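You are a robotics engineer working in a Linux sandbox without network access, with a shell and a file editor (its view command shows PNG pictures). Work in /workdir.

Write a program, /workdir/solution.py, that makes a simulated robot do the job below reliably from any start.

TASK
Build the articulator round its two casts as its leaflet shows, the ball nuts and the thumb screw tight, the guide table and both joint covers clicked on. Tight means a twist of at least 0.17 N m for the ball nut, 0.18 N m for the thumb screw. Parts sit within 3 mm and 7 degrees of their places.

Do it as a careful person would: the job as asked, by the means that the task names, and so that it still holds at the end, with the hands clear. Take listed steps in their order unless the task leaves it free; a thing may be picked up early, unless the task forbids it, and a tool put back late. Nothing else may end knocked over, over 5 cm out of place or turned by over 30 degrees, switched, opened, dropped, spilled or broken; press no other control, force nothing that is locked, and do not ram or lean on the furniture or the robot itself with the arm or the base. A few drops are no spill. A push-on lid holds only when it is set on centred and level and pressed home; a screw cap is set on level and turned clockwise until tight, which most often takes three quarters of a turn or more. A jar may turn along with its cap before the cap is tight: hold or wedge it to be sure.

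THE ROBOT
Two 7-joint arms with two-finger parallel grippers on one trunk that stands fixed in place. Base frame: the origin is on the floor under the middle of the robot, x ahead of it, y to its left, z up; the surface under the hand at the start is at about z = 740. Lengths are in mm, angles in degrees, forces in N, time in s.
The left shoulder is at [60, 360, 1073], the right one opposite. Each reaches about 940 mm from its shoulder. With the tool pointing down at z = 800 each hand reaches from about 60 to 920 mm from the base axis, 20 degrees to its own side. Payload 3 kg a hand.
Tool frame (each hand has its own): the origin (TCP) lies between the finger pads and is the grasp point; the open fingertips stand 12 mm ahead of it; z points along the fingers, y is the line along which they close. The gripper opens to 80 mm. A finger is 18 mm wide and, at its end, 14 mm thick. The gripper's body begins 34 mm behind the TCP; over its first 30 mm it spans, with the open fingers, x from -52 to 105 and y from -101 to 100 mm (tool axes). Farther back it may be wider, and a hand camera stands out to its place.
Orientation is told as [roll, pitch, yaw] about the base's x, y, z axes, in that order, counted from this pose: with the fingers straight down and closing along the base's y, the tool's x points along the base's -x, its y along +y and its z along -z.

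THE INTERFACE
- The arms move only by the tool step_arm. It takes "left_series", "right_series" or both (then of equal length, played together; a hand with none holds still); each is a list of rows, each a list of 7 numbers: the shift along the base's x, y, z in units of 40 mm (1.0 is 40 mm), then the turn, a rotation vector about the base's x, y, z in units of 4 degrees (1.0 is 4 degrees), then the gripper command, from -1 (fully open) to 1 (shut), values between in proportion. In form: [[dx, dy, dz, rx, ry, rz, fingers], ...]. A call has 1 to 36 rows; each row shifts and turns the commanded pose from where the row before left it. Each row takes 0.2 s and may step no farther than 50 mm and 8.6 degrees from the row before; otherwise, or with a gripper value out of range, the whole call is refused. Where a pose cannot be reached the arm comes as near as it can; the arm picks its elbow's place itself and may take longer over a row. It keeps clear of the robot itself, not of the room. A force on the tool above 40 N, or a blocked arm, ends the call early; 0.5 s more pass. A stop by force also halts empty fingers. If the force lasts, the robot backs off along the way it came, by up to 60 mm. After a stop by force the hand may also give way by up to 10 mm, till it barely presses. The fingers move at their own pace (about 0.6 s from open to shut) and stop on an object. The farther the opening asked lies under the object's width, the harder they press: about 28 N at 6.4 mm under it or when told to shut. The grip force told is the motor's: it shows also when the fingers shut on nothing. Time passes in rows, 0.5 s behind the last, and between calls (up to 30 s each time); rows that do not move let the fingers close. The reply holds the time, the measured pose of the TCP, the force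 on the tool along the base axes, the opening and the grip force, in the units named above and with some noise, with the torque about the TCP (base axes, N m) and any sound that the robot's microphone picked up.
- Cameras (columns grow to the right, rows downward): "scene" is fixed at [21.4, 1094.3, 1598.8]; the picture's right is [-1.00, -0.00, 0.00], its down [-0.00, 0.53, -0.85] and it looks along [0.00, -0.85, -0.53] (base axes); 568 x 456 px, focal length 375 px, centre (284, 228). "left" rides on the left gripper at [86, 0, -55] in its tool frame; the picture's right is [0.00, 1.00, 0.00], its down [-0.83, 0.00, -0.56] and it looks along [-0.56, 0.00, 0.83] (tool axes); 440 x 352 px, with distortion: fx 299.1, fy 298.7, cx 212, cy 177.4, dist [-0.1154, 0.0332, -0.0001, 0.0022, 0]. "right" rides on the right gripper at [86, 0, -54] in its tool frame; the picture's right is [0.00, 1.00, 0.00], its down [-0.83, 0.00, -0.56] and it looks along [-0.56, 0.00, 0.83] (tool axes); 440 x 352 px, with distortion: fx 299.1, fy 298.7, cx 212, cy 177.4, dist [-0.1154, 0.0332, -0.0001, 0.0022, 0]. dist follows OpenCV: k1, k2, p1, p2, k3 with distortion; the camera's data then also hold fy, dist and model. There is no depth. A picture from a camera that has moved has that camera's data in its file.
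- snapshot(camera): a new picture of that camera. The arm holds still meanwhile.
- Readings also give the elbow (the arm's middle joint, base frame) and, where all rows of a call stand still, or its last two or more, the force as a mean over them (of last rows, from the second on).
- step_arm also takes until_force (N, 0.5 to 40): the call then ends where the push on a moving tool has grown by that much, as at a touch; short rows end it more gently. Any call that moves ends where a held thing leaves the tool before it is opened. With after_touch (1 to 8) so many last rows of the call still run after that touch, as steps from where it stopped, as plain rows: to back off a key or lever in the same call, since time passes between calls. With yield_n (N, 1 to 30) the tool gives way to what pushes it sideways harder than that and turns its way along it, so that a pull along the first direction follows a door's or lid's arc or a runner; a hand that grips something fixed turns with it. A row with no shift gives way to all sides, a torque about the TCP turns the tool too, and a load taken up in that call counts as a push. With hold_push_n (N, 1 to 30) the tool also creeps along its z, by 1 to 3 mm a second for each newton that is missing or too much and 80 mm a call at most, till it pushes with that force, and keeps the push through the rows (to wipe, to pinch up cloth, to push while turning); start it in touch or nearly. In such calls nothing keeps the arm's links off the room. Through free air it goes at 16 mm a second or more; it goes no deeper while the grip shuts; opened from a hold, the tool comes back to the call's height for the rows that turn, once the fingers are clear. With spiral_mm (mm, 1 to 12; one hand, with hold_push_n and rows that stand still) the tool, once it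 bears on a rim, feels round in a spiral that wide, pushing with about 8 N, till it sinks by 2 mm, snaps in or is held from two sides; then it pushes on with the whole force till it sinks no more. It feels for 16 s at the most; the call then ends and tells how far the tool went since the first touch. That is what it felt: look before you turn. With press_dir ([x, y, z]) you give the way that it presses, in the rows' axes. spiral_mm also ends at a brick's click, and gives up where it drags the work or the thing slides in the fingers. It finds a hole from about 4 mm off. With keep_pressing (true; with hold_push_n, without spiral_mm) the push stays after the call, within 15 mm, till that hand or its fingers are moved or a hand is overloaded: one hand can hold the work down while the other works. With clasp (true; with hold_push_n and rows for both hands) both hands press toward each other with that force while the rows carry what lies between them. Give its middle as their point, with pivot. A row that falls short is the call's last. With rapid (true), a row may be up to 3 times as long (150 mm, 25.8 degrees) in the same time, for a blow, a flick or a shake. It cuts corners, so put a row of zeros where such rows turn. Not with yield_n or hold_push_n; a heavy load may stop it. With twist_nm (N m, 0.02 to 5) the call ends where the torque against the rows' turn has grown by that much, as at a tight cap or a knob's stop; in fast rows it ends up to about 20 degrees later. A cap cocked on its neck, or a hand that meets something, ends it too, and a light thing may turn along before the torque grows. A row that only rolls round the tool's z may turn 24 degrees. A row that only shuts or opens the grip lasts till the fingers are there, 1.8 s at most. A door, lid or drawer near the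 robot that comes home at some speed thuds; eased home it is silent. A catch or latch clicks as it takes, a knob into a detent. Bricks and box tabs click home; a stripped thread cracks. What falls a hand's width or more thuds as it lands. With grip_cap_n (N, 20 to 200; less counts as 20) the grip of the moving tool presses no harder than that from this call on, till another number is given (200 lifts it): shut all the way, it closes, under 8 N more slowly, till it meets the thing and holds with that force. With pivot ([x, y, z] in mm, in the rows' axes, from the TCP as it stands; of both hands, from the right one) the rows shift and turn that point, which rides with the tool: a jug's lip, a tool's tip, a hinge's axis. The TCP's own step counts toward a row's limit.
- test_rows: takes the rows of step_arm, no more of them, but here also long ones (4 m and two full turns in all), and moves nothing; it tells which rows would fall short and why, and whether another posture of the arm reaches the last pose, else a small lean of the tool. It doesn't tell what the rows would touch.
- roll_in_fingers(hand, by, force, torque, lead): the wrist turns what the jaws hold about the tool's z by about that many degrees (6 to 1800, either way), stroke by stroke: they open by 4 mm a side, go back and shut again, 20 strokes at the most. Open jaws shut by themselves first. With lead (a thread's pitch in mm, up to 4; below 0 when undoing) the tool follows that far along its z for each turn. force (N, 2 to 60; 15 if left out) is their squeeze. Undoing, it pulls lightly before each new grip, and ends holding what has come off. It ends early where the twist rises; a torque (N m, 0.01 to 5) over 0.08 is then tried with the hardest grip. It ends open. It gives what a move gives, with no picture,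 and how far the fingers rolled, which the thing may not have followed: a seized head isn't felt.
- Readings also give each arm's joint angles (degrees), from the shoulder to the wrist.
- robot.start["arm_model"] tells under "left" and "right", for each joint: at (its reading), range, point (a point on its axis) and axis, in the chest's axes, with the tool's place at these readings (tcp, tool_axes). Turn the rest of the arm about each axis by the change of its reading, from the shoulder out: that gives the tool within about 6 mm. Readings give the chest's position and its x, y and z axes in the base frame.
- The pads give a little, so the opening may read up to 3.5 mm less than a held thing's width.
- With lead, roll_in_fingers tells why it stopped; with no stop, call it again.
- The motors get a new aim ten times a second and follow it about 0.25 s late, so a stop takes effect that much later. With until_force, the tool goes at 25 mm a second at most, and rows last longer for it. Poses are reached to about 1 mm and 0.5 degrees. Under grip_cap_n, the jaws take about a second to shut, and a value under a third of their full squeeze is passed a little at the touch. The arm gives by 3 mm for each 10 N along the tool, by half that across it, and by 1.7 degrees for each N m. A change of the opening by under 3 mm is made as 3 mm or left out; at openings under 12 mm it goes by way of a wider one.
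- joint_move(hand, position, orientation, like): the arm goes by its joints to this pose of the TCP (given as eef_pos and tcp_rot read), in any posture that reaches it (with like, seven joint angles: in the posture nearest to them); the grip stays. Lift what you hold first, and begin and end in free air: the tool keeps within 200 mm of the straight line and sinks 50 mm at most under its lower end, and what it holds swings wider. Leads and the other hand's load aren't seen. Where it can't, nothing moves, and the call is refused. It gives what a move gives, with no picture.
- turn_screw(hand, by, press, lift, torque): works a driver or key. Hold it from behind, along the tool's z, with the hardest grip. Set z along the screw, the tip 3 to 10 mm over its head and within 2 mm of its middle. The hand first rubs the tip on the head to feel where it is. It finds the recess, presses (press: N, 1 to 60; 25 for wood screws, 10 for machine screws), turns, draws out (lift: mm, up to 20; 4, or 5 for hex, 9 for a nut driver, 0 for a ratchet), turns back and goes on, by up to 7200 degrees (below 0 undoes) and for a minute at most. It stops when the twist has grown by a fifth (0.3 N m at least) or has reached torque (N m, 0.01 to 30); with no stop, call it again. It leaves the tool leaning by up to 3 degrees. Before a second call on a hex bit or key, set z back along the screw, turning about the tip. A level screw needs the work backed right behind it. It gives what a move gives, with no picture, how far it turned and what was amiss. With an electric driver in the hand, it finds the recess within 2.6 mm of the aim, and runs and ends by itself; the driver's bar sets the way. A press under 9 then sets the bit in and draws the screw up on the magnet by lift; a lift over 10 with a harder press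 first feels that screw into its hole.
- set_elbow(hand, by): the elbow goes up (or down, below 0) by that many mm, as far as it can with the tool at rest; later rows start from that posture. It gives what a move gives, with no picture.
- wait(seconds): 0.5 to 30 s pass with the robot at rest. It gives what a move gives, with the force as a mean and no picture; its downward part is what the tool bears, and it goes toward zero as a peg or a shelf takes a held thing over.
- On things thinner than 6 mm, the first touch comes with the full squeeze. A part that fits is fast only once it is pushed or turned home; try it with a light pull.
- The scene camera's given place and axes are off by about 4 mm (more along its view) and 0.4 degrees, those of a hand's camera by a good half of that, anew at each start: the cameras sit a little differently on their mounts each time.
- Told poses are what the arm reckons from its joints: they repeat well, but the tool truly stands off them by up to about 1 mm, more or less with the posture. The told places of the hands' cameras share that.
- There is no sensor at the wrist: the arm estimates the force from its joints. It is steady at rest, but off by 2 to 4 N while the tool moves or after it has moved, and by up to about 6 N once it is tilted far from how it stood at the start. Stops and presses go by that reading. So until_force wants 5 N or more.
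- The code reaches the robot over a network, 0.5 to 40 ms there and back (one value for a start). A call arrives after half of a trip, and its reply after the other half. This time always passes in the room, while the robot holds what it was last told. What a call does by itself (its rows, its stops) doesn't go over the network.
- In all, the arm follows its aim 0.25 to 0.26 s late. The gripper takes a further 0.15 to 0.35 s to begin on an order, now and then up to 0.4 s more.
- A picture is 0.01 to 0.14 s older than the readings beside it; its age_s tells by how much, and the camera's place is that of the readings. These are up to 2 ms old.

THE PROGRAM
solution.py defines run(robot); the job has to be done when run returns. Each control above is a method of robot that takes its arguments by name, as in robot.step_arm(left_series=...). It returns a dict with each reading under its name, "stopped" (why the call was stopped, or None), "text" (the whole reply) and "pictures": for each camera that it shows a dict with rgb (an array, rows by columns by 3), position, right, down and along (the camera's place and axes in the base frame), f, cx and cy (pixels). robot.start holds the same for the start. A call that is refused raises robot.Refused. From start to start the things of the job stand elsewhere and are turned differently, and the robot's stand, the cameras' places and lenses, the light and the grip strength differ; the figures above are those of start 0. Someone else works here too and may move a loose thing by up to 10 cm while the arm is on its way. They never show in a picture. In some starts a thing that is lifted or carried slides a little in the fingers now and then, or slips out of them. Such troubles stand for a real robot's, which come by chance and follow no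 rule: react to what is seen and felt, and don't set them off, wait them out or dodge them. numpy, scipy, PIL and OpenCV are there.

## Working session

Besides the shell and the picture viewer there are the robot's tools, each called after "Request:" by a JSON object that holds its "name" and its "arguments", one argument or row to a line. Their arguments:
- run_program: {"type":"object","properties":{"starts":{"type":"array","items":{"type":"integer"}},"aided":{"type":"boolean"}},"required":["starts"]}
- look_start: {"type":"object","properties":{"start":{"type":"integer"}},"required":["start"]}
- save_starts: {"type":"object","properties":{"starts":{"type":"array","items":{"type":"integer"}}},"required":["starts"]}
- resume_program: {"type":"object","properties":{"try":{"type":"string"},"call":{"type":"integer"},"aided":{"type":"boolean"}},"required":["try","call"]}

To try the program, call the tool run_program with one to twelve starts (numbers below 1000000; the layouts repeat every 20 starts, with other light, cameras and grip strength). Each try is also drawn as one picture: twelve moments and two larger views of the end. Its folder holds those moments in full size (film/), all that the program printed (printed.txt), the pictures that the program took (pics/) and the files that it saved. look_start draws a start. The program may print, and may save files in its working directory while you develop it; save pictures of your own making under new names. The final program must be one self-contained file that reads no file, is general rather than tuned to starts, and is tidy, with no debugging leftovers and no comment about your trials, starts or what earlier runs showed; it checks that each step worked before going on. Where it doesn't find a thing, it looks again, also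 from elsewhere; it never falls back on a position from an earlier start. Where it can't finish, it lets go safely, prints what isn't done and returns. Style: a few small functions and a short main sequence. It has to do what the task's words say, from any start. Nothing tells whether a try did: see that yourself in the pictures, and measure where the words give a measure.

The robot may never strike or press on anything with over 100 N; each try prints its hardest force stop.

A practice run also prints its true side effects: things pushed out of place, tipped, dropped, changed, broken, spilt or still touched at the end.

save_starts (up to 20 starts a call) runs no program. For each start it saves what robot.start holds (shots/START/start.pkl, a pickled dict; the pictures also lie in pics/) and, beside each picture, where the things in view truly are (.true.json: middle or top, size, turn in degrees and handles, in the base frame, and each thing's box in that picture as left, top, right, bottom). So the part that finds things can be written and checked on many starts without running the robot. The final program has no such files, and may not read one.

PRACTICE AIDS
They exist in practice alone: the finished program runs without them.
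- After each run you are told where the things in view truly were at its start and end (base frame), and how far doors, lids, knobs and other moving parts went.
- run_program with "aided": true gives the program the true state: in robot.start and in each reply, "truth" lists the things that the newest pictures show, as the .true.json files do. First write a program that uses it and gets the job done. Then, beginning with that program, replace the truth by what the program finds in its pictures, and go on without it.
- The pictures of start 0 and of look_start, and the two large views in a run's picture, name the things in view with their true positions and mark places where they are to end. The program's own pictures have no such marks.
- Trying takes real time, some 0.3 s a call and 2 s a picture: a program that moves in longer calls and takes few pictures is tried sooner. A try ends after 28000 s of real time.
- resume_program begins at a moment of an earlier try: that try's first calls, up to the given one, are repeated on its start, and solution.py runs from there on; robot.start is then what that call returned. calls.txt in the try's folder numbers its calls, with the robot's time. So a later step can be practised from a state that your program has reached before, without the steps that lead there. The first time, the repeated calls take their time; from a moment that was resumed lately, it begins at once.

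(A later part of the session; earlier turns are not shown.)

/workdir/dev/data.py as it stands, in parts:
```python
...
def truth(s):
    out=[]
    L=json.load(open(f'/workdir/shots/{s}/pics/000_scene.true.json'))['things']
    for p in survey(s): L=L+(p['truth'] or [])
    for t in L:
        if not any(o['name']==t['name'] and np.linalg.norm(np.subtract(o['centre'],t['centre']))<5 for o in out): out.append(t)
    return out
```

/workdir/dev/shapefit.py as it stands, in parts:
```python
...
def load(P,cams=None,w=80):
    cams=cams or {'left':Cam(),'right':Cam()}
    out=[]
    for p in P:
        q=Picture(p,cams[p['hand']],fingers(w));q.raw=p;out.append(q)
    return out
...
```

```bash
cd /workdir && cat src/10_geometry.py && cat src/30_vision.py
```

```text
import itertools
from dataclasses import dataclass

import cv2
import numpy as np
from scipy import fft, ndimage
from scipy.spatial import ConvexHull
from scipy.spatial.transform import Rotation

UP = np.array([0.0, 0.0, 1.0])


# ---------------------------------------------------------------- geometry

def frame(axes=np.eye(3), origin=(0, 0, 0)):
    pose = np.eye(4)
    pose[:3, :3], pose[:3, 3] = axes, origin
    return pose


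def shift(x=0.0, y=0.0, z=0.0):
    return frame(origin=(x, y, z))


def turn(axis, degrees):
    i, j = {'x': (1, 2), 'y': (2, 0), 'z': (0, 1)}[axis]
    c, s = np.cos(np.radians(degrees)), np.sin(np.radians(degrees))
    pose = np.eye(4)
    pose[i, i], pose[i, j], pose[j, i], pose[j, j] = c, -s, s, c
    return pose


def inv(pose):
    return frame(pose[:3, :3].T, -pose[:3, :3].T @ pose[:3, 3])


def carry(pose, points):
    return np.asarray(points) @ pose[:3, :3].T + pose[:3, 3]


def norm(vectors):
    return np.linalg.norm(vectors, axis=-1)


def unit(vectors):
    return vectors / np.maximum(norm(vectors), 1e-9)[..., None]


def moved(pose, step):
    """The pose after a step: a shift and a rotation vector (radians) about its origin."""
    return frame(Rotation.from_rotvec(step[3:]).as_matrix() @ pose[:3, :3], pose[:3, 3] + step[:3])


def step_between(start, end):
    spin = Rotation.from_matrix(end[:3, :3] @ start[:3, :3].T).as_rotvec()
    return np.r_[end[:3, 3] - start[:3, 3], spin]


def apart(one, other):
    """Distance in mm and angle in degrees between two poses."""
    step = step_between(one, other)
    return norm(step[:3]), np.degrees(norm(step[3:]))


def wrap(degrees, period=360):
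    return (degrees + period / 2) % period - period / 2


def tilt_of(pose):
    return np.degrees(np.arccos(np.clip(pose[2, 2], -1, 1)))


def yaw_of(pose):
    return np.degrees(np.arctan2(pose[1, 0] - pose[0, 1], pose[0, 0] + pose[1, 1]))


def levelled(pose):
    return shift(*pose[:3, 3]) @ turn('z', yaw_of(pose))


def at_height(outline, z):
    return np.c_[outline, np.full(len(outline), float(z))]


def circle(radius, centre=(0, 0), count=24):
    angles = np.arange(count) * 2 * np.pi / count
    return np.c_[np.cos(angles), np.sin(angles)] * radius + centre


def mirrored(half):
    """A closed outline from its right half, which runs from front to rear."""
    half = np.array(half, float)
    return np.r_[half, half[::-1] * (-1, 1)]


def rounded_bar(half_length, front, rear, radius):
    arc = circle(radius, count=12)
    return mirrored(np.r_[arc[[9, 10, 11, 0]] + (half_length - radius, front + radius),
                          arc[:4] + (half_length - radius, rear - radius)])


def along(path, spacing):
    """Evenly spread points of a polyline, and its direction at each."""
    legs = np.diff(path, axis=0)
    ends = np.cumsum(norm(legs))
    count = max(int(ends[-1] / spacing), 2)
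    runs = (np.arange(count) + 0.5) * ends[-1] / count
    leg = np.searchsorted(ends, runs)
    ways = unit(legs[leg])
    return path[leg + 1] - ways * (ends[leg] - runs)[:, None], ways


class Shape:
    """A rigid body as convex solids, with the edges by which a camera sees it."""

    def __init__(self, spacing=1.5):
        self.spacing = spacing
        self.solids, self.corners, self.balls = [], [], []
        self.edges = np.zeros((0, 7))   # point, direction, weight
        self.flanks = np.zeros((0, 5))  # point on a cylinder's axis, radius, weight

    def solid(self, corners):
        self.corners.append(np.array(corners, float))
        self.solids.append(np.unique(ConvexHull(corners).equations.round(5), axis=0))
        return self

    def box(self, xs, ys, zs):
        return self.solid(list(itertools.product(xs, ys, zs)))

    def edge(self, path, weight=1.0):
        if weight:
            points, ways = along(np.array(path, float), self.spacing)
            self.edges = np.r_[self.edges, np.c_[points, ways, np.full(len(ways), weight)]]
        return self

    def loop(self, outline, z, weight=1.0):
        return self.edge(at_height(np.r_[outline, outline[:1]], z), weight)

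    def prism(self, outline, low, high, weights=(0.5, 1.0)):
        self.loop(outline, low, weights[0]).loop(outline, high, weights[1])
        return self.solid(np.r_[at_height(outline, low), at_height(outline, high)])

    def ring(self, radius, z, centre=(0, 0), weight=1.0):
        return self.loop(circle(radius, centre, 120), z, weight)

    def cylinder(self, radius, low, high, centre=(0, 0), weights=(1.0, 1.0, 1.0), tip=None):
        """A cylinder or cone; the weights are those of its lower rim, flanks and upper rim."""
        tip = tip or radius
        self.ring(radius, low, centre, weights[0]).ring(tip, high, centre, weights[2])
        if weights[1]:
            axis, _ = along(np.array([(*centre, low), (*centre, high)], float), self.spacing)
            radii = np.interp(axis[:, 2], (low, high), (radius, tip))
            self.flanks = np.r_[self.flanks, np.c_[axis, radii, np.full(len(axis), weights[1])]]
        return self.solid(np.r_[at_height(circle(radius, centre), low), at_height(circle(tip, centre), high)])

    def ball(self, radius, z):
        self.balls.append((radius, z))
        ways = np.array([w for w in itertools.product((-1, 0, 1), repeat=3) if any(w)], float)
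        return self.solid(unit(ways) * radius + (0, 0, z))

    def welded(self):
        """Drops the edges along which two of the solids join flush."""
        points, ways = self.edges[:, :3], self.edges[:, 3:6]
        outside = points + np.cross(ways, UP) * 0.7
        seam = (self.distance(outside) < 0.05) & (self.edges[:, 6] <= 1)
        self.edges = self.edges[~seam]
        return self

    def bounds(self):
        corners = np.concatenate(self.corners)
        return corners.min(0), corners.max(0)

    def distance(self, points):
        """A lower bound of the points' distances from the body; negative inside."""
        return np.min([(points @ planes[:, :3].T + planes[:, 3]).max(1) for planes in self.solids], axis=0)

    def hides(self, points, eye):
        hidden = np.zeros(len(points), bool)
        for planes in self.solids:
            start = points @ planes[:, :3].T + planes[:, 3] + 0.25
            rate = (eye - points) @ planes[:, :3].T + 1e-9
            cross = -start / rate
            enter = np.where(rate < 0, cross, 0).max(1).clip(0)
            hidden |= enter < np.where(rate > 0, cross, 1).min(1)
        return hidden

    def contour(self, eye):
        """The edges and silhouette lines that show from a viewpoint."""
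        view = eye[:2] - self.flanks[:, :2]
        spread = np.arccos(np.minimum(self.flanks[:, 3] / np.maximum(norm(view), 1e-6), 1))
        steep = norm(view) / np.maximum(norm(eye - self.flanks[:, :3]), 1e-6)
        lines = [self.edges]
        for side in (-1, 1):
            angle = np.arctan2(view[:, 1], view[:, 0]) + side * spread
            points = self.flanks[:, :3] + at_height(np.c_[np.cos(angle), np.sin(angle)], 0) * self.flanks[:, 3:4]
            lines.append(np.c_[points, np.tile(UP * side, (len(points), 1)), self.flanks[:, 4] * steep])
        for radius, z in self.balls:
            sight = unit(eye - (0, 0, z))
            across = unit(np.cross(sight, (0.6, 0.8, 0.01)))
            spokes = circle(1) @ np.array([across, np.cross(sight, across)])
            lines.append(np.c_[spokes * radius + (0, 0, z), np.cross(sight, spokes), np.full(len(spokes), 0.5)])
        lines = np.concatenate(lines)
        return lines, ~self.hides(lines[:, :3], eye)


# ---------------------------------------------------------------- seeing

OPPONENT = np.array([[0.33, 0.34, 0.33], [0.9, -0.9, 0.0], [0.45, 0.45, -0.9]], np.float32)
ON_BENCH = (30, 30, 0.01, 0.01, 0.01, 30)  # how far a fit may go: mm along and degrees about x, y, z
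LEVEL = (30, 30, 10, 0.01, 0.01, 30)
FREE = (30, 30, 30, 30, 30, 30)


class Picture:
    """A hand camera's picture, white-balanced on the grey in it."""

    def __init__(self, data, camera, fingers):
        self.camera, self.fingers = camera, fingers
        axes = Rotation.from_matrix(np.c_[data['right'], data['down'], data['along']]).as_matrix()
        self.told = frame(axes, data['position'])
        self.focal = np.array([data['f'], data.get('fy', data['f'])])
        self.centre = np.array([data['cx'], data['cy']])
        self.dist = np.array(data.get('dist', np.zeros(5)), float)
        rgb = np.asarray(data['rgb'], np.float32)
        self.size = np.array(rgb.shape[1::-1])
        some = rgb[::4, ::4].reshape(-1, 3)
        grey = some[(np.ptp(some, axis=1) < 0.25 * some.max(1)) & (some.max(1) > 0.5 * np.percentile(some, 90))]
        self.rgb = cv2.GaussianBlur(rgb / np.median(grey if len(grey) > 50 else some + 1, axis=0), (0, 0), 0.6)
        self.shades = self.rgb @ OPPONENT.T

    @property
    def pose(self):
        return self.told @ self.camera.correction

    @property
    def tool(self):
        return self.told @ inv(self.camera.mount)

    def project(self, points):
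        """The pixels of points, and which of them lie in the picture."""
        local = carry(inv(self.pose), points)
        depth = np.maximum(local[..., 2], 1)
        x, y = local[..., 0] / depth, local[..., 1] / depth
        r2 = np.minimum(x * x + y * y, 2)
        k1, k2, p1, p2, k3 = self.dist
        gain = 1 + r2 * (k1 + r2 * (k2 + r2 * k3))
        pixels = np.stack([x * gain + 2 * p1 * x * y + p2 * (r2 + 2 * x * x),
                           y * gain + 2 * p2 * x * y + p1 * (r2 + 2 * y * y)], -1) * self.focal + self.centre
        return pixels, (r2 < 2) & (depth > 1) & (pixels > 2).all(-1) & (pixels < self.size - 3).all(-1)

    def shows(self, points, others=()):
        """Which points are in the picture and not behind the fingers or other things."""
        eye = self.pose[:3, 3]
        seen = self.project(points)[1]
        for shape, pose in [(self.fingers, self.tool), *others]:
            local, local_eye = carry(inv(pose), points), carry(inv(pose), eye)
            low, high = shape.bounds()
            miss = norm(np.cross(unit(local - local_eye), (low + high) / 2 - local_eye))
            near = seen & (miss < norm(high - low) / 2)
            if near.any():
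                seen[near] = ~shape.hides(local[near], local_eye)
        return seen

    def contour(self, shape, pose, others=()):
        lines, open_ = shape.contour(carry(inv(pose), self.pose[:3, 3]))
        lines = lines[open_]
        return lines[self.shows(carry(pose, lines[:, :3]), others)]

    def contrasts(self, lines, pose, reach):
        """Edge contrast at half-pixel steps across the lines; also their pixels and normals."""
        points = carry(pose, lines[:, :3])
        pixels = self.project(points)[0]
        ways = unit(self.project(points + 0.1 * lines[:, 3:6] @ pose[:3, :3].T)[0] - pixels)
        normals = ways[:, ::-1] * (1, -1)
        across = np.arange(-reach - 1, reach + 1.1, 0.5)
        grid = pixels[:, None] + across[:, None] * normals[:, None]
        profile = sum(sample(self.shades, grid + k * ways[:, None]) for k in (-1, 0, 1)) / 3
        return norm(profile[:, 2:] - profile[:, :-2]), pixels, normals

    def match(self, lines, pose, reach):
        """For each point of the lines: the nearest strong edge's pixel, the normal, and a weight."""
        contrast, pixels, normals = self.contrasts(lines, pose, reach)
        before, middle, after = contrast[:, :-2], contrast[:, 1:-1], contrast[:, 2:]
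        across = np.arange(-reach, reach + 0.1, 0.5)
        worth = np.where((middle >= before) & (middle > after), clarity(middle), 0)
        best = np.arange(len(lines)), (worth * np.exp(-(across / reach) ** 2)).argmax(1)
        bend = np.minimum((before - 2 * middle + after)[best], -1e-6)
        offset = across[best[1]] + np.clip(0.25 * (before - after)[best] / bend, -0.5, 0.5)
        return pixels + offset[:, None] * normals, normals, worth[best] * lines[:, 6]


def sample(image, pixels):
    pixels = pixels.astype(np.float32)
    return cv2.remap(image, pixels[..., 0], pixels[..., 1], cv2.INTER_CUBIC, borderMode=cv2.BORDER_REPLICATE)


def clarity(contrast):
    return contrast ** 2 / (contrast ** 2 + 0.05 ** 2)


def edge_equations(picture, lines, pose, reach):
    """Weighted offsets of the seen edges from the lines, their rates of change with a shift, and the points."""
    found, normals, weights = picture.match(lines, pose, reach)
    points = carry(pose, lines[:, :3])
    pixels = picture.project(points + np.r_[np.zeros((1, 3)), 0.01 * np.eye(3)][:, None])[0]
    offsets = ((found - pixels[0]) * normals).sum(1)
    rates = ((pixels[1:] - pixels[0]) * normals).sum(2).T / 0.01
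    weights = np.sqrt(weights) / (1 + (2.5 * offsets / reach) ** 2)
    return offsets * weights, rates * weights[:, None], points


def stiffness(freedom):
    return np.diag(1 / np.r_[freedom[:3], np.radians(freedom[3:])] ** 2)


def fit(shape, pose, pictures, freedom=ON_BENCH, others=(), reaches=(6, 4, 3, 2, 1.5, 1.5), axes=np.eye(3)):
    """Moves a shape until its contour lies on the pictures' edges."""
    start = pose
    basis = np.kron(np.eye(2), axes)
    prior = basis @ stiffness(freedom) @ basis.T
    for count, reach in enumerate(reaches):
        if count % 2 == 0:
            contours = [picture.contour(shape, pose, others) for picture in pictures]
        left, right = prior.copy(), prior @ step_between(pose, start)
        for picture, lines in zip(pictures, contours):
            if len(lines):
                offsets, rates, points = edge_equations(picture, lines, pose, reach)
                rows = np.c_[rates, np.cross(points - pose[:3, 3], rates)]
                left += rows.T @ rows
                right += rows.T @ offsets
        pose = moved(pose, np.linalg.solve(left, right))
    return pose


def support(shape, pose, pictures, others=()):
    """The share of a shape's contour that lies on edges in the pictures."""
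    found, total = 0.0, 10.0
    for picture in pictures:
        lines = picture.contour(shape, pose, others)
        if len(lines):
            pixels, _, weights = picture.match(lines, pose, 2)
            offsets = norm(pixels - picture.project(carry(pose, lines[:, :3]))[0])
            slack = 0.8 + 80 / norm(picture.pose[:3, 3] - pose[:3, 3])
            found += weights @ np.exp(-(offsets / slack) ** 2)
            total += lines[:, 6].sum()
    return found / total
```

```bash
cd /workdir && cat dev/shapefit.py dev/m1.py dev/m2.py dev/m3.py dev/data.py dev/xlib.py dev/geo.py; cat solution.py
```

```text
import sys,pickle;sys.path.insert(0,'/workdir/dev')
exec(open('/workdir/src/10_geometry.py').read());exec(open('/workdir/src/30_vision.py').read())
from data import *
class Cam:
    def __init__(s):
        s.correction=np.eye(4); s.mount=frame(np.c_[[0,1,0],[-.8268,0,-.5625],[-.5625,0,.8268]],(85.5,0,-55))
def fingers(w):
    s=Shape()
    for k in (-1,1):
        s.box((-10,10),(k*(w/2-.5),k*(w/2+15)),(-9,11.5))
        s.solid([(x,k*(w/2+y),z) for x in (-12,12) for y,z in ((4,-6),(16,-6),(14,-37),(28,-37))])
    return s
def load(P,cams=None,w=80):
    cams=cams or {'left':Cam(),'right':Cam()}
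    out=[]
    for p in P:
        q=Picture(p,cams[p['hand']],fingers(w));q.raw=p;out.append(q)
    return out
def bundle(objs,params,iters=(10,8,6,4,3,2,2,1.5,1.5,1.5),fixed=(),verbose=True,campri=(5,5,5,1,1,1)):
    """objs: list of dict(build,pose,pics,free). params: dict name->value"""
    names=[k for k in params if k not in fixed]
    cams=list({id(p.camera):p.camera for o in objs for p in o['pics']}.values())
    n=len(names)+6*len(cams)+6*len(objs); p0=dict(params)
    for o in objs: o.setdefault('start',o['pose'].copy())
    for it,reach in enumerate(iters):
        H=np.zeros((n,n));g=np.zeros(n);cache={}
        for i,k in enumerate(names):
            w=1/(1.5**2) if it>=3 else 1e6; H[i,i]+=w; g[i]+=w*(p0[k]-params[k])
        for i,c in enumerate(cams):
            a=len(names)+6*i;H[a:a+6,a:a+6]+=stiffness(campri)
        for oi,o in enumerate(objs):
            b=len(names)+6*len(cams)+6*oi
            S=stiffness(o.get('free',ON_BENCH));H[b:b+6,b:b+6]+=S;g[b:b+6]+=S@step_between(o['pose'],o['start'])
            if o['build'] not in cache:
                class Tr(dict):
                    def __getitem__(s,k): used.add(k); return dict.__getitem__(s,k)
                used=set(); sh=o['build'](Tr(params))
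                cache[o['build']]=sh,{k:o['build']({**params,k:params[k]+1e-4}) for k in used if k in names and it>=3}
            sh,var=cache[o['build']]; o['shape']=sh; res=[]
            others=[(q['shape'],q['pose']) for q in objs if q is not o and 'shape' in q and q['pics'][0].camera is o['pics'][0].camera]
            for pic in o['pics']:
                eye=carry(inv(o['pose']),pic.pose[:3,3])
                L,m=sh.contour(eye); m&=pic.shows(carry(o['pose'],L[:,:3]),others)
                if m.sum()<5: continue
                off,rates,pts=edge_equations(pic,L[m],o['pose'],reach); res.append(off)
                J=np.zeros((len(off),n)); J[:,b:b+6]=np.c_[rates,np.cross(pts-o['pose'][:3,3],rates)]
                a=len(names)+6*cams.index(pic.camera); R=pic.told[:3,:3]
                J[:,a:a+6]=-np.c_[rates@R,np.cross(pts-pic.pose[:3,3],rates)@R]
                for k,s2 in var.items():
                    L2,_=s2.contour(eye)
                    if len(L2)==len(L): J[:,names.index(k)]=(((L2[m,:3]-L[m,:3])/1e-4@o['pose'][:3,:3].T)*rates).sum(1)
                H+=J.T@J; g+=J.T@off
            o['rms']=np.sqrt(np.mean(np.concatenate(res)**2)) if res else 0
        d=np.linalg.solve(H,g)
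        for i,k in enumerate(names): params[k]+=d[i]
        for i,c in enumerate(cams): c.correction=moved(c.correction,d[len(names)+6*i:][:6])
        for i,o in enumerate(objs): o['pose']=moved(o['pose'],d[len(names)+6*len(cams)+6*i:][:6])
    if verbose:
        print({k:round(float(params[k]),2) for k in names if abs(params[k]-p0[k])>1e-6})
        for c in cams: s=step_between(np.eye(4),c.correction);print('cam',s[:3].round(2),np.degrees(s[3:]).round(2))
        for o in objs: print(o['build'].__name__,o['pose'][:3,3].round(2),round(yaw_of(o['pose']),1),'rms',round(o['rms'],2),'sup',round(support(o['shape'],o['pose'],o['pics']),2))
def overlay(pic,items,box=None,f=4,size=None):
    im=(np.clip(pic.rgb*140,0,255)).astype(np.uint8)[...,::-1]
    px=[pic.project(carry(T,pic.contour(s,T,[i for i in items if i[1] is not T])[:,:3]))[0] for s,T in items]
    if box is None:
        a=px[0] if len(px[0]) else np.array([[200,170]]);c=(a.min(0)+a.max(0))/2;h=np.ptp(a,axis=0).max()/2+10;box=(c[0]-h,c[1]-h,c[0]+h,c[1]+h)
    if size: f=size/(box[2]-box[0])
    M=np.array([[f,0,-box[0]*f],[0,f,-box[1]*f]])
    im=cv2.warpAffine(np.ascontiguousarray(im),M,(round((box[2]-box[0])*f),round((box[3]-box[1])*f)),flags=cv2.INTER_CUBIC)
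    for k,a in enumerate(px):
        for u in a: cv2.circle(im,tuple(((u-box[:2])*f*16).astype(int)),14,[(0,255,0),(255,0,255),(0,255,255)][min(k,2)],-1,cv2.LINE_AA,4)
    return im
def grid(ims,cols,out='/workdir/v/a.png'):
    ims=list(ims)
    while len(ims)%cols: ims.append(ims[0]*0)
    cv2.imwrite(out,np.vstack([np.hstack(ims[i:i+cols]) for i in range(0,len(ims),cols)]))
def tpose(t,dy=0): return shift(t['centre'][0],t['centre'][1],t['foot_top_z'][0])@turn('z',t['yaw'])@shift(0,dy,0)
def rect(pic,T,half,res,step=10,plane='xy'):
    hx,hy=half;a=np.arange(-hx,hx,res);b=np.arange(hy,-hy,-res);A,B=np.meshgrid(a,b)
    P=np.stack([A,B,0*A],-1)
    im=np.clip(sample(pic.rgb,pic.project(carry(T,P))[0])*150,0,255).astype(np.uint8)[...,::-1].copy();o=im.copy()
    for x in np.arange(-(hx//step)*step,hx,step): cv2.line(o,(round((x+hx)/res),0),(round((x+hx)/res),9999),(0,255,255) if x==0 else (255,255,0),1)
    for y in np.arange(-(hy//step)*step,hy,step): cv2.line(o,(0,round((hy-y)/res)),(9999,round((hy-y)/res)),(0,255,255) if y==0 else (255,255,0),1)
    return cv2.addWeighted(im,.7,o,.3,0)
from shapefit import *
def blue(p):
    s=Shape().cylinder(p['bR'],0,p['bH'])
    for k in (-1,1): s.ring(p['bhr'],p['bH'],(0,k*p[f'bhy{k}'])).cylinder(p['bpr'],p['bH'],p['bpz'],(k*p[f'bpx{k}'],0),(.3,1,1),tip=p['bpt'])
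    return s
def red(p):
    s=Shape().cylinder(p['rR'],0,p['rH']).ring(p['rc'],p['rH'])
    for k in (-1,1): s.ring(p[f'rhr{k}'],p['rH'],(k*p[f'rhx{k}'],0))
    return s
def nut(p): return Shape().cylinder(p['nR'],0,p['nH']).ball(p['nb'],p['nz'])
def guide(p): return Shape().cylinder(p['gR'],p['g0'],p['g1']).cylinder(4,0,9,weights=(0,0,0))
def cover(p): return Shape().cylinder(p['cR'],0,p['cH'])
def screw(p): return Shape().cylinder(p['sR'],0,p['sH']).cylinder(p['sc'],p['sH'],p['sz'],weights=(0,.3,.3)).cylinder(p['ss'],p['sz'],p['st'],weights=(.3,1,.3))
def ucast(p):
    s=Shape().cylinder(p['uR'],p['u0'],p['u1'])
    for k in (-1,1): s.cylinder(p['upr'],p['u1'],p['upz'],(k*p[f'upx{k}'],p['upy']),(.5,1,1),tip=p['upt'])
    return s
par=dict(bR=29,bH=9,bhr=3.4,bpr=4,bpt=3,bpz=14,rR=29,rH=9,rc=4.7,nR=12.3,nH=11,nb=5.5,nz=18.5,gR=15,g0=9,g1=19,cR=12.5,cH=14,sR=14,sH=12,sc=7,sz=19,ss=3,st=36,uR=28,u0=24,u1=33,upr=4,upt=3,upz=38,upy=0)
for k in (-1,1): par.update({f'bhy{k}':16,f'bpx{k}':14,f'rhr{k}':4.8,f'rhx{k}':14,f'upx{k}':14})
B={'lower mounting plate':blue,'upper mounting plate':red,'ball nut':nut,'incisal guide table':guide,'joint cover':cover,'thumb screw':screw,'mounted upper cast':ucast}
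if __name__=='__main__':
    objs=[];PP={}
    for s in (10,17,16):
        P=PP[s]=load(pickle.load(open(f'runs/005_start{s}/pics.pkl','rb')))
        for t in truth(s):
            if t['name'] in B and t['centre'][0]<500 and t['tilt'] in (0,180):
                objs.append(dict(build=B[t['name']],pose=tpose(t),pics=P,s=s))
    bundle(objs,par)
    pickle.dump({s:PP[s][0].camera.correction for s in PP},open('dev/cal005.pkl','wb'))
    ims=[];seen=set()
    for o in objs:
        if o['build'] in seen: continue
        seen.add(o['build'])
        L=[p for p in o['pics'] if B.get(p.raw['tag'].split(' [')[0]) is o['build']]
        ims+=[overlay(p,[(o['shape'],o['pose'])],size=330) for p in L[1:3]]
    grid(ims,4)
from m1 import *
cal=pickle.load(open('dev/cal005.pkl','rb'))
def get(s):
    P=load(pickle.load(open(f'runs/005_start{s}/pics.pkl','rb')));P[0].camera.correction=cal[s];return P,{t['name']:t for t in truth(s)}
if __name__=='__main__':
    ims=[]
    P,T=get(10); ims.append(rect(P[6],tpose(T['wax bite record'])@shift(z=8.5),(40,35),.11))
    P,T=get(17); ims.append(rect(P[0],tpose(T['mounted lower cast'])@shift(z=22),(40,35),.11))
    ims.append(rect(P[6],shift(353.38,-276.35,740)@turn('z',-160.4)@shift(z=22),(40,35),.11))
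    ims.append(rect(P[0],tpose(T['mounted lower cast'])@shift(z=31),(40,35),.11))
    grid(ims,2)
    par.update({'bR': 28.68, 'bH': 8.6,'rR': 28.65, 'rH': 8.65,'nR': 12.42, 'nH': 10.62, 'nb': 5.51, 'nz': 17.94, 'gR': 14.86, 'g0': 9.48, 'g1': 18.58, 'cR': 11.99, 'cH': 12.87, 'sR': 13.9, 'sH': 10.79, 'sz': 17.98,'st': 35.09, 'uR': 27.74, 'u0': 23.89, 'u1': 32.34})
    P=load(pickle.load(open(f'runs/006_start9/pics.pkl','rb')))
    objs=[dict(build=B[t['name']],pose=tpose(t),pics=P) for t in truth(9) if t['name'] in B]
    bundle(objs,par,fixed=list(par),verbose=False)
    pickle.dump(P[0].camera.correction,open('dev/cal006.pkl','wb'))
    T={t['name']:t for t in truth(9)}
    grid([rect(P[0],tpose(T['lower articulator frame'])@shift(z=12),(75,90),.2),rect(P[15],tpose(T['upper articulator frame'])@shift(z=10),(75,90),.2)],2,'v/b.png')
from m2 import *
par.update({'bR': 28.68, 'bH': 8.6, 'bhr': 3.19, 'bpr': 4.34, 'bpt': 2.85, 'bpz': 13.86, 'rR': 28.65, 'rH': 8.65, 'rc': 4.55, 'nR': 12.42, 'nH': 10.62, 'nb': 5.51, 'nz': 17.94, 'gR': 14.86, 'g0': 9.48, 'g1': 18.58, 'cR': 11.99, 'cH': 12.87, 'sR': 13.9, 'sH': 10.79, 'sc': 7.01, 'sz': 17.98, 'ss': 3.02, 'st': 35.09, 'uR': 27.74, 'u0': 23.89, 'u1': 32.34, 'upr': 4.26, 'upt': 2.87, 'upz': 37.95,'rhr1':4.65,'rhr-1':4.65})
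fixed=list(par)
def poly(p,n,k): return [(p[f'{n}{i}x'],p[f'{n}{i}y']) for i in range(k)]
def setpoly(n,L):
    for i,(x,y) in enumerate(L): par[f'{n}{i}x']=x;par[f'{n}{i}y']=y
def lframe(p):
    s=Shape(2).prism(rounded_bar(p['lx'],p['ly0'],p['ly1'],p['lr']),0,p['lH']).prism(mirrored(poly(p,'ln',4)+[(p['ln3x'],50)]),0,p['lH']).welded()
    s.ring(p['lhr'],p['lH'],(0,p['lhy']),2)
    for k in (-1,1):
        s.cylinder(p['lpr'],p['lH'],p['lpz'],(k*p['lpx'],p['lpy']),(0,.7,.5)).cylinder(p['lqr'],p['lH'],p['lqz'],(0,k*16),(.3,.3,.3),tip=p['lqt'])
    return s
par.update(lx=69,ly0=45,ly1=75,lr=6,lH=14,lhr=5,lhy=-72,lpr=3,lpz=102,lpx=55,lpy=60,lqr=3,lqz=20,lqt=2.5);setpoly('ln',[(11,-90),(17,-88),(21,-82),(36.3,-18)]);fixed+=['lhy']
def uframe(p):
    s=Shape(2).prism(rounded_bar(p['fx'],p['fy0'],p['fy1'],p['fr']),0,p['fH']).prism(mirrored(poly(p,'fn',4)),0,p['fH']).welded()
    s.ring(p['fhr'],p['fH'],(0,p['fhy']),2).ring(p['fcr'],p['fH'],(0,0),2)
    for k in (-1,1): s.ring(p['fpr'],p['fH'],(k*p['fpx'],p['fpy']),2)
    return s
par.update(fx=69,fy0=46,fy1=74,fr=6,fH=10,fhr=4.7,fhy=-72,fcr=4.6,fpr=6.7,fpx=55,fpy=60);setpoly('fn',[(7,-87),(14.5,-84),(17.5,-76),(22,50)]);fixed+=['fn3y']
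def bar(p):
    s=Shape(2).prism(rounded_bar(p['xx'],-p['xy'],p['xy'],p['xr']),0,p['xH'])
    for k in (-1,1): s.ring(p['xhr'],p['xH'],(k*p['xhx'],0),2)
    return s
par.update(xx=67,xy=11,xr=6,xH=10,xhr=4.5,xhx=55)
def pillar(p): return Shape().cylinder(p['pR'],0,p['pH']).ring(p['pi'],p['pH'],weight=.5)
par.update(pR=9,pH=66,pi=4.5)
def pin(p): return Shape().cylinder(p['iR'],p['i0'],p['i1']).cylinder(p['ir'],22,p['i0'],weights=(0,.5,0))
par.update(iR=7.5,i0=104,i1=120,ir=2.5)
def cbase(p): return mirrored([(1,p['cf'])]+poly(p,'cb',4))
par['cf']=-30;setpoly('cb',[(19.5,-24),(29,-8),(33.8,20.5),(29.5,28.5)])
def lcast(p):
    s=Shape().cylinder(p['kR'],0,p['k0'],weights=(1,.5,0)).prism(cbase(p),p['k0'],p['k1'],(1,.6))
    arch=[(0,-22),(11,-19),(20,-8),(25,10),(27,21)]
    for k in (-1,1):
        for a,b in zip(arch,arch[1:]): s.prism(np.r_[circle(4.5,(k*a[0],a[1]),6),circle(4.5,(k*b[0],b[1]),6)],22,33.5,(0,0))
    return s
par.update(kR=28,k0=9.5,k1=23)
def ucast2(p): return ucast(p).prism(cbase(p),p['j0'],p['j1'],(.4,1))
par.update(j0=10,j1=23.5)
def wax(p):
    o=np.array([(0,p['wo'])]+poly(p,'wa',7));i=np.array([(0,p['wi'])]+poly(p,'wb',7));s=Shape()
    for k in (-1,1):
        for z,w in ((0,1),(p['wH'],1)):
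            s.edge(at_height(o*(k,1),z),w).edge(at_height(i*(k,1),z),w)
        for a in range(7): s.prism(np.r_[o[a:a+2],i[a:a+2]]*(k,1),0,p['wH'],(0,0))
        s.edge(at_height(np.array([o[-1],i[-1]])*(k,1),p['wm']),1)
    return s
par.update(wo=-27.2,wi=-13.7,wH=8.7,wm=5.5)
setpoly('wa',[(7,-26.2),(14,-23),(22,-17),(26.5,-10),(29.5,-2),(33,10),(35,25.3)]);setpoly('wb',[(3.5,-13.4),(7,-12.3),(9.8,-9.5),(12.3,-5),(14,1),(15.8,12),(18.3,27)])
fixed+=['wa0x','wa1x','wa2y','wa3y','wa4y','wa5y','wb0x','wb1x','wb2y','wb3y','wb4y','wb5y','wo','ln0x','ln1y','ln2y','fn0x','fn1y','fn2y']
B.update({'lower articulator frame':lframe,'upper articulator frame':uframe,'articulator crossbar':bar,'articulator pillar':pillar,'incisal pin':pin,'mounted lower cast':lcast,'mounted upper cast':ucast2,'wax bite record':wax})
DY={'lower articulator frame':7.5,'upper articulator frame':6.5}
if __name__=='__main__':
    objs=[]
    def add(P,s,ok):
        for t in truth(s):
            if t['name'] in B and ok(t) and t['tilt'] in (0,1,180): objs.append(dict(build=B[t['name']],pose=tpose(t,DY.get(t['name'],0)),pics=P,free=(30,30,.01,2,2,30) if t['tilt']==1 else ON_BENCH))
    for s in (10,17,16): add(get(s)[0],s,lambda t:t['centre'][0]<500)
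    P=load(pickle.load(open(f'runs/006_start9/pics.pkl','rb')));P[0].camera.correction=pickle.load(open('dev/cal006.pkl','rb'))
    add(P[:7],9,lambda t:'lower art' in t['name']);add(P[8:],9,lambda t:'lower art' in t['name']);add(P,9,lambda t:'lower art' not in t['name'])
    for s in (2,8):
        P=load([p for p in survey(s) if p['hand']=='right']);add(P,s,lambda t:t['centre'][1]<50)
    import io,contextlib
    bundle(objs,par,fixed=fixed,iters=(8,5,4,3,2,2,1.5,1.5),verbose=False)
    print({k:round(float(v),1) for k,v in par.items() if k not in fixed})
    ims=[];seen=set()
    for o in objs:
        if o['build'] in seen or o['build'] in (blue,red,nut,guide,cover,screw): continue
        seen.add(o['build'])
        L=sorted(o['pics'],key=lambda p:norm(p.project(o['pose'][:3,3]+UP*o['shape'].bounds()[1][2]/2)[0]-(212,177))+.5*norm(p.pose[:3,3]-o['pose'][:3,3]))
        ims+=[overlay(p,[(o['shape'],o['pose'])],size=380) for p in L[1:3]]
    grid(ims,4)
import pickle,json,numpy as np,glob
def survey(s): return pickle.load(open(f'/workdir/runs/00{8 if s<10 else 9}_start{s}/pics.pkl','rb'))
def truth(s):
    out=[]
    L=json.load(open(f'/workdir/shots/{s}/pics/000_scene.true.json'))['things']
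    for p in survey(s): L=L+(p['truth'] or [])
    for t in L:
        if not any(o['name']==t['name'] and np.linalg.norm(np.subtract(o['centre'],t['centre']))<5 for o in out): out.append(t)
    return out
import numpy as np, cv2, pickle, time
from scipy.spatial.transform import Rotation as Rot
R0=np.diag([-1.,1,-1])
def Rof(rpy): return Rot.from_euler('xyz',rpy,degrees=True).as_matrix()@R0
def rpyof(R): return Rot.from_matrix(R@R0).as_euler('xyz',degrees=True)
class X:
    def __init__(s,robot):
        s.r=robot; s.last=robot.start; s.g={'left':-1,'right':-1}; s.pics=[]
    def pose(s,h): return np.array(s.last[h+'_eef_pos']),Rof(s.last[h+'_tcp_rot'])
    def go(s,h,p,R=None,g=None,step=45,rstep=8,**kw):
        if g is not None: s.g[h]=g
        p0,Ra=s.pose(h)
        if R is None: R=Ra
        d=np.array(p,float)-p0; w=np.degrees(Rot.from_matrix(R@Ra.T).as_rotvec())
        n=int(max(1,np.ceil(np.linalg.norm(d)/step),np.ceil(np.linalg.norm(w)/rstep)))
        rows=[[*(d/n/40),*(w/n/4),s.g[h]]]*n
        while rows:
            s.last=s.r.step_arm(**{h+'_series':[list(map(float,r)) for r in rows[:36]]},**kw); rows=rows[36:]
            if s.last['stopped']: print('STOP',s.last['stopped']); break
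        p1,R1=s.pose(h)
        e=np.linalg.norm(p1-p)
        if e>2: print('short',h,np.round(p),p1)
        return s.last
    def snap(s,h,tag=''):
        r=s.r.snapshot(camera=h); pic=r['pictures'][h]; pic['tag']=tag; pic['hand']=h
        if h!='scene': pic['pose']=s.pose(h)
        pic['truth']=r.get('truth')
        s.pics.append(pic); return pic
    def cam_at(s,h,target,dist,rpy):
        R=Rof(rpy); along=R@np.array([-0.5625,0,0.8268]); c=np.array(target)-dist*along
        return s.go(h,c-R@np.array([86,0,-55.]),R)
    def save(s,name='pics.pkl'): pickle.dump(s.pics,open(name,'wb'))
import numpy as np,cv2,pickle
def KD(p): return np.array([[p['f'],0,p['cx']],[0,p.get('fy',p['f']),p['cy']],[0,0,1.]]),np.array(p.get('dist',np.zeros(5)),float)
def axes(p):
    A=np.array([p['right'],p['down'],p['along']],float); u,s,v=np.linalg.svd(A); return u@v
def proj(p,X):
    K,D=KD(p); q=(np.atleast_2d(X)-p['position'])@axes(p).T
    return cv2.projectPoints(q.astype(float),np.zeros(3),np.zeros(3),K,D)[0][:,0]
def ray(p,uv):
    K,D=KD(p); n=cv2.undistortPoints(np.array(uv,float).reshape(-1,1,2),K,D)[:,0]
    d=np.c_[n,np.ones(len(n))]@axes(p); return d/np.linalg.norm(d,axis=1)[:,None]
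def tri(obs):
    A=0;b=0
    for p,uv in obs:
        d=ray(p,uv)[0]; M=np.eye(3)-np.outer(d,d); A=A+M; b=b+M@p['position']
    return np.linalg.solve(A,b)
def onz(p,uv,z):
    d=ray(p,uv); return p['position']+d*((z-p['position'][2])/d[:,2])[:,None]
def plane_view(p,o,ex,ey,half,res):
    hx,hy=(half,half) if np.isscalar(half) else half
    a=np.arange(-hx,hx+1e-6,res);b=np.arange(-hy,hy+1e-6,res)
    A,B=np.meshgrid(a,b)
    X=np.array(o)+A[...,None]*np.array(ex)-B[...,None]*np.array(ey)
    uv=proj(p,X.reshape(-1,3)).reshape(*A.shape,2).astype(np.float32)
    return cv2.remap(np.ascontiguousarray(p['rgb'][...,::-1]),uv[...,0],uv[...,1],cv2.INTER_CUBIC)
import numpy as np, cv2, pickle, time
from scipy.spatial.transform import Rotation as Rot
R0=np.diag([-1.,1,-1])
def Rof(rpy): return Rot.from_euler('xyz',rpy,degrees=True).as_matrix()@R0
def rpyof(R): return Rot.from_matrix(R@R0).as_euler('xyz',degrees=True)
class X:
    def __init__(s,robot):
        s.r=robot; s.last=robot.start; s.g={'left':-1,'right':-1}; s.pics=[]
    def pose(s,h): return np.array(s.last[h+'_eef_pos']),Rof(s.last[h+'_tcp_rot'])
    def go(s,h,p,R=None,g=None,step=45,rstep=8,**kw):
        if g is not None: s.g[h]=g
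        p0,Ra=s.pose(h)
        if R is None: R=Ra
        d=np.array(p,float)-p0; w=np.degrees(Rot.from_matrix(R@Ra.T).as_rotvec())
        n=int(max(1,np.ceil(np.linalg.norm(d)/step),np.ceil(np.linalg.norm(w)/rstep)))
        rows=[[*(d/n/40),*(w/n/4),s.g[h]]]*n
        while rows:
            s.last=s.r.step_arm(**{h+'_series':[list(map(float,r)) for r in rows[:36]]},**kw); rows=rows[36:]
            if s.last['stopped']: print('STOP',s.last['stopped']); break
        p1,R1=s.pose(h)
        e=np.linalg.norm(p1-p)
        if e>2: print('short',h,np.round(p),p1)
        return s.last
    def snap(s,h,tag=''):
        r=s.r.snapshot(camera=h); pic=r['pictures'][h]; pic['tag']=tag; pic['hand']=h
        if h!='scene': pic['pose']=s.pose(h)
        pic['truth']=r.get('truth')
        s.pics.append(pic); return pic
    def cam_at(s,h,target,dist,rpy):
        R=Rof(rpy); along=R@np.array([-0.5625,0,0.8268]); c=np.array(target)-dist*along
        return s.go(h,c-R@np.array([86,0,-55.]),R)
    def save(s,name='pics.pkl'): pickle.dump(s.pics,open(name,'wb'))
def run(robot):
    x=X(robot); t0=time.time()
    T={t['name']:t for t in robot.start['truth']}
    park={'left':[400,520,1040],'right':[400,-600,1040]}
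    x.go('left',park['left'])
    c=np.array(T['lower articulator frame']['centre']); c[2]=752
    for h,ys,sg in (('right',[-430,-270,-110],1),('left',[240,100,-40],-1)):
        for cx,pitch,yy in ((380,25,ys),(590,15,ys[::-1])):
            for y in yy:
                R=Rof([0,pitch,0])
                x.go(h,np.array([cx,y,1055])-R@np.array([86,0,-55.]),R); x.snap(h,'survey')
        for rpy,d in (([0,0,-70*sg],240),([0,-20,0],290),([0,20,0],200),([0,0,90*sg],240),([0,0,180*sg],240)):
            x.cam_at(h,c,d,rpy); x.snap(h,'cal')
        x.go(h,park[h],Rof([0,0,0]))
    x.save(); print('real',time.time()-t0)
```

View /workdir/start0/pics/000_scene.png

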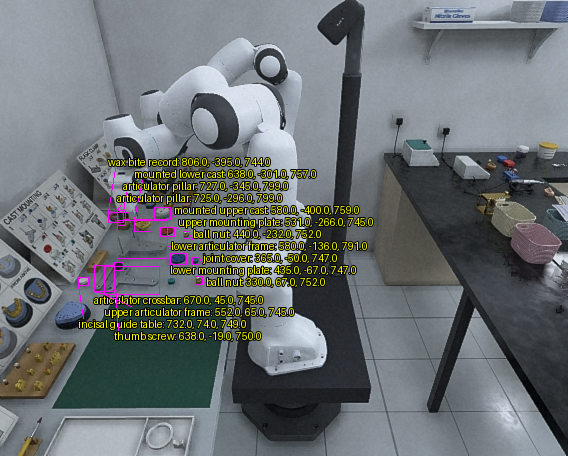

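```bash
cd /workdir && ls v runs runs/008_start0 && cat dev/mosaic.py dev/sheet.py && python -c "
import pickle
d=pickle.load(open('shots/0/start.pkl','rb'))
print(d.keys()); print(d['arm_model']); print(d['text'][:1500])
import sys;sys.path.insert(0,'dev')
from data import *
for t in truth(0): print(t)
"
```

```text
runs:
002_start1
003_start0
004_start0
005_start10
005_start16
005_start17
006_start9
007_start10
007_start16
007_start17
008_start0
008_start1
008_start2
008_start3
008_start4
008_start5
008_start6
008_start7
008_start8
008_start9
009_start10
009_start11
009_start12
009_start13
009_start14
009_start15
009_start16
009_start17
009_start18
009_start19

runs/008_start0:
calls.txt
film
film.png
pics
pics.pkl
printed.txt
solution.py

v:
a.png
b.png
import sys;sys.path.insert(0,'dev')
from geo import *;from data import *
import collections
ims=[];names=collections.defaultdict(list)
for s in range(20):
    P=[p for p in survey(s) if p['tag']=='survey']
    xs=np.arange(930,240,-1.75);ys=np.arange(420,-620,-1.75)
    G=np.stack([*np.meshgrid(xs,ys,indexing='ij'),np.full((len(xs),len(ys)),748.)],-1).reshape(-1,3)
    best=np.full(len(G),1e9);out=np.zeros((len(G),3),np.uint8)
    for p in P:
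        q=(G-p['position'])@axes(p).T; n=q[:,:2]/q[:,2:]; r2=(n**2).sum(1)
        uv=n*(1-.1154*r2+.0332*r2**2)[:,None]*299+[212,177.4]
        ok=(q[:,2]>0)&(r2<1.3)&(uv[:,0]>0)&(uv[:,0]<439)&(uv[:,1]>0)&(uv[:,1]<351)&~((uv[:,1]>255)&(abs(uv[:,0]-214)>100))
        d=np.where(ok,np.linalg.norm(G-p['position'],axis=1),1e9);m=d<best;best[m]=d[m]
        uv=uv.reshape(len(xs),len(ys),2).astype(np.float32)
        out[m]=cv2.remap(p['rgb'],uv[...,0],uv[...,1],cv2.INTER_LINEAR).reshape(-1,3)[m][:,::-1]
    im=out.reshape(len(xs),len(ys),3).copy();cv2.putText(im,str(s),(5,20),0,.7,(0,255,255),2);ims.append(im)
    for t in truth(s): names[t['name']].append((s,t['centre'],t['size']))
for n,l in names.items():
    if len(l)!=20 and len(l)!=40 or 'rack' in n or 'cast base' in n: print(n,len(l),l[0])
cv2.imwrite('v/a.png',np.vstack([np.hstack([ims[k] for k in r]) for r in ([0,1,3],[4,5,7],[13,14,16],[18,19,12])]))
import sys,pickle,cv2,numpy as np
def sheet(ims,out,cols=2,f=2,rot=True,labels=None):
    o=[]
    for k,i in enumerate(ims):
        i=np.ascontiguousarray(i[::-1,::-1] if rot else i)
        i=cv2.resize(i,None,fx=f,fy=f,interpolation=cv2.INTER_CUBIC if f>=1 else cv2.INTER_AREA)
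        if labels: cv2.putText(i,str(labels[k]),(5,18),0,0.6,(0,255,255),2)
        o.append(i)
    while len(o)%cols: o.append(o[0]*0)
    cv2.imwrite(out,np.vstack([np.hstack(o[i:i+cols]) for i in range(0,len(o),cols)]))
if __name__=='__main__':
    P=pickle.load(open(sys.argv[1],'rb'))
    idx=eval('list('+sys.argv[2]+')')
    sheet([P[i]['rgb'][...,::-1] for i in idx],'v/a.png',int(sys.argv[3]),float(sys.argv[4]),labels=[f"{i} {P[i].get('tag','')}" for i in idx])
dict_keys(['stopped', 'text', 'time', 'left_eef_pos', 'left_tcp_rot', 'left_ft_force', 'left_torque', 'left_grip_width', 'left_gripper_force', 'left_joint angles', 'left_elbow', 'right_eef_pos', 'right_tcp_rot', 'right_ft_force', 'right_torque', 'right_grip_width', 'right_gripper_force', 'right_joint angles', 'right_elbow', 'chest position', 'chest axes', 'pictures', 'arm_model'])
{'left': {'at': [29.32, -3.18, 6.05, 127.37, 0.41, 55.86, 35.07], 'range': [[-164.0, 164.0], [-99.0, 99.0], [-164.0, 164.0], [6.0, 174.0], [-164.0, 164.0], [-33.0, 179.0], [-209.0, 119.0]], 'point': [[60.0, 360.0, 0.0], [60.0, 360.0, 0.0], [44.7, 368.6, 315.5], [111.9, 320.9, 320.1], [409.2, 111.0, 172.4], [409.2, 111.0, 172.4], [481.1, 60.4, 65.3]], 'axis': [[0.0, 0.0, -1.0], [0.4897, 0.8719, 0.0], [0.0484, -0.0272, -0.9985], [0.5787, 0.8155, 0.0059], [-0.6764, 0.4759, 0.5621], [0.5754, 0.8178, 0.0], [0.001, -0.0007, 1.0]], 'slides': [False, False, False, False, False, False, False], 'tcp': [481.0, 60.5, -34.7], 'tool_axes': [[-1.0, 0.0011, 0.001], [0.0011, 1.0, 0.0007], [-0.001, 0.0007, -1.0]]}, 'right': {'at': [0.75, -12.04, 2.24, 140.1, 0.59, 51.9, 2.6], 'range': [[-164.0, 164.0], [-99.0, 99.0], [-164.0, 164.0], [6.0, 174.0], [-164.0, 164.0], [-33.0, 179.0], [-209.0, 119.0]], 'point': [[60.0, -360.0, 0.0], [60.0, -360.0, 0.0],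 [-5.9, -360.9, 309.1], [74.7, -356.6, 326.2], [427.5, -339.9, 154.4], [427.5, -339.9, 154.4], [515.4, -335.9, 47.4]], 'axis': [[0.0, 0.0, 1.0], [-0.013, 0.9999, 0.0], [-0.2085, -0.0027, 0.978], [-0.0513, 0.9987, -0.0082], [0.7864, 0.0354, -0.6167], [-0.0449, 0.999, 0.0], [0.0004, 0.0, -1.0]], 'slides': [False, False, False, False, False, False, False], 'tcp': [515.4, -335.9, -52.6], 'tool_axes': [[-1.0, 0.0005, -0.0004], [0.0005, 1.0, 0.0], [0.0004, 0.0, -1.0]]}}
time: 0.0
left_eef_pos: [481.1, 60.4, 1038.4]
left_tcp_rot: [0.0, 0.1, -0.1]
left_ft_force: [0.0, 0.0, 0.0]
left_torque: [0.0, 0.0, 0.0]
left_grip_width: 80.0
left_gripper_force: 0.1
left_joint angles: [29.3, -3.2, 6.0, 127.4, 0.4, 55.9, 35.1]
left_elbow: [111.9, 321.2, 1393.0]
right_eef_pos: [515.5, -335.9, 1020.2]
right_tcp_rot: [0.0, 0.0, 0.0]
right_ft_force: [0.0, 0.0, 0.0]
right_torque: [0.0, 0.0, 0.0]
right_grip_width: 80.0
right_gripper_force: 0.1
right_joint angles: [0.7, -12.0, 2.2, 140.1, 0.6, 51.9, 2.6]
right_elbow: [75.0, -357.0, 1399.1]
chest position: [-0.1, -0.0, 1073.1]
chest axes: [[1.0, -0.0002, 0.0], [0.0002, 1.0, 0.0], [0.0, 0.0, 1.0]]
{'name': 'lower articulator frame', 'centre': [580.0, -136.0, 791.0], 'size': [138.0, 165.0, 102.0], 'yaw': -94.0, 'tilt': 0, 'foot_top_z': [740.0, 842.0], 'box': [117, 220, 167, 258]}
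{'name': 'articulator pillar', 'centre': [725.0, -296.0, 799.0], 'size': [18.0, 18.0, 66.0], 'yaw': -88.0, 'tilt': 0, 'foot_top_z': [766.0, 832.0], 'box': [117, 210, 125, 225]}
{'name': 'articulator pillar', 'centre': [727.0, -345.0, 799.0], 'size': [18.0, 18.0, 66.0], 'yaw': -88.0, 'tilt': 0, 'foot_top_z': [766.0, 832.0], 'box': [123, 212, 129, 219]}
{'name': 'articulator crossbar', 'centre': [670.0, 45.0, 745.0], 'size': [134.0, 22.0, 10.0], 'yaw': -90.0, 'tilt': 0, 'foot_top_z': [740.0, 750.0], 'box': [94, 265, 114, 291]}
{'name': 'lower mounting plate', 'centre': [435.0, -67.0, 747.0], 'size': [58.0, 58.0, 14.0], 'yaw': -177.0, 'tilt': 0, 'foot_top_z': [740.0, 754.0], 'box': [170, 253, 186, 264]}
{'name': 'mounted lower cast', 'centre': [638.0, -301.0, 757.0], 'size': [67.0, 59.0, 34.0], 'yaw': -43.0, 'tilt': 0, 'foot_top_z': [740.0, 774.0], 'box': [134, 219, 151, 231]}
{'name': 'wax bite record', 'centre': [806.0, -395.0, 744.0], 'size': [70.0, 54.0, 9.0], 'yaw': 76.0, 'tilt': 0, 'foot_top_z': [740.0, 749.0], 'box': [108, 212, 123, 222]}
{'name': 'mounted upper cast', 'centre': [580.0, -400.0, 759.0], 'size': [67.0, 59.0, 38.0], 'yaw': -100.0, 'tilt': 0, 'foot_top_z': [740.0, 778.0], 'box': [154, 207, 170, 219]}
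{'name': 'upper mounting plate', 'centre': [531.0, -266.0, 745.0], 'size': [58.0, 58.0, 9.0], 'yaw': -64.0, 'tilt': 0, 'foot_top_z': [740.0, 749.0], 'box': [160, 227, 174, 236]}
{'name': 'upper articulator frame', 'centre': [552.0, 65.0, 745.0], 'size': [138.0, 161.0, 10.0], 'yaw': -98.0, 'tilt': 0, 'foot_top_z': [740.0, 750.0], 'box': [104, 266, 159, 294]}
{'name': 'incisal pin', 'centre': [727.0, -394.0, 804.0], 'size': [15.0, 15.0, 120.0], 'yaw': -88.0, 'tilt': 1, 'foot_top_z': [744.0, 864.0]}
{'name': 'ball nut', 'centre': [330.0, 67.0, 752.0], 'size': [25.0, 25.0, 24.0], 'yaw': -117.0, 'tilt': 0, 'foot_top_z': [740.0, 764.0], 'box': [195, 276, 202, 284]}
{'name': 'ball nut', 'centre': [440.0, -232.0, 752.0], 'size': [25.0, 25.0, 24.0], 'yaw': 10.0, 'tilt': 0, 'foot_top_z': [740.0, 764.0], 'box': [183, 231, 189, 238]}
{'name': 'incisal guide table', 'centre': [732.0, 74.0, 749.0], 'size': [30.0, 30.0, 19.0], 'yaw': 179.0, 'tilt': 0, 'foot_top_z': [740.0, 759.0], 'box': [78, 277, 88, 285]}
{'name': 'thumb screw', 'centre': [638.0, -19.0, 750.0], 'size': [28.0, 28.0, 36.0], 'yaw': -21.0, 'tilt': 64, 'foot_top_z': [724.0, 775.0], 'box': [114, 262, 123, 270]}
{'name': 'joint cover', 'centre': [365.0, -50.0, 747.0], 'size': [25.0, 25.0, 14.0], 'yaw': 88.0, 'tilt': 0, 'foot_top_z': [740.0, 754.0], 'box': [192, 257, 199, 264]}
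{'name': 'joint cover', 'centre': [425.0, 70.0, 747.0], 'size': [25.0, 25.0, 14.0], 'yaw': 86.0, 'tilt': 0, 'foot_top_z': [740.0, 754.0]}
```

```bash
cd /workdir && python dev/mosaic.py && cp v/a.png v/mosaic.png && python dev/sheet.py runs/008_start3/pics.pkl "range(12)" 4 1 && cp v/a.png v/b.png
```

```text
joint cover 37 (0, [365.0, -50.0, 747.0], [25.0, 25.0, 14.0])
lower flask half 12 (1, [495.0, -453.0, 755.0], [92.0, 48.0, 29.0])
bridge mould 14 (1, [495.0, -350.0, 753.0], [58.0, 38.0, 26.0])
pillar rack 6 (1, [671.0, -210.0, 763.0], [132.0, 48.0, 46.0])
screw rack 12 (1, [730.0, 110.0, 753.0], [110.0, 38.0, 26.0])
articulator leaflet 6 (1, [883.0, 14.0, 873.0], [420.0, 193.0, 265.0])
clamp spring 3 (3, [740.0, -430.0, 753.0], [21.0, 21.0, 26.0])
numbered cast base 3 (3, [690.0, 340.0, 757.0], [100.0, 100.0, 34.0])
flask clamp base 1 (6, [550.0, -705.0, 771.0], [148.0, 72.0, 62.0])
molar die 1 (9, [650.0, 322.0, 760.0], [11.0, 14.0, 28.0])
```

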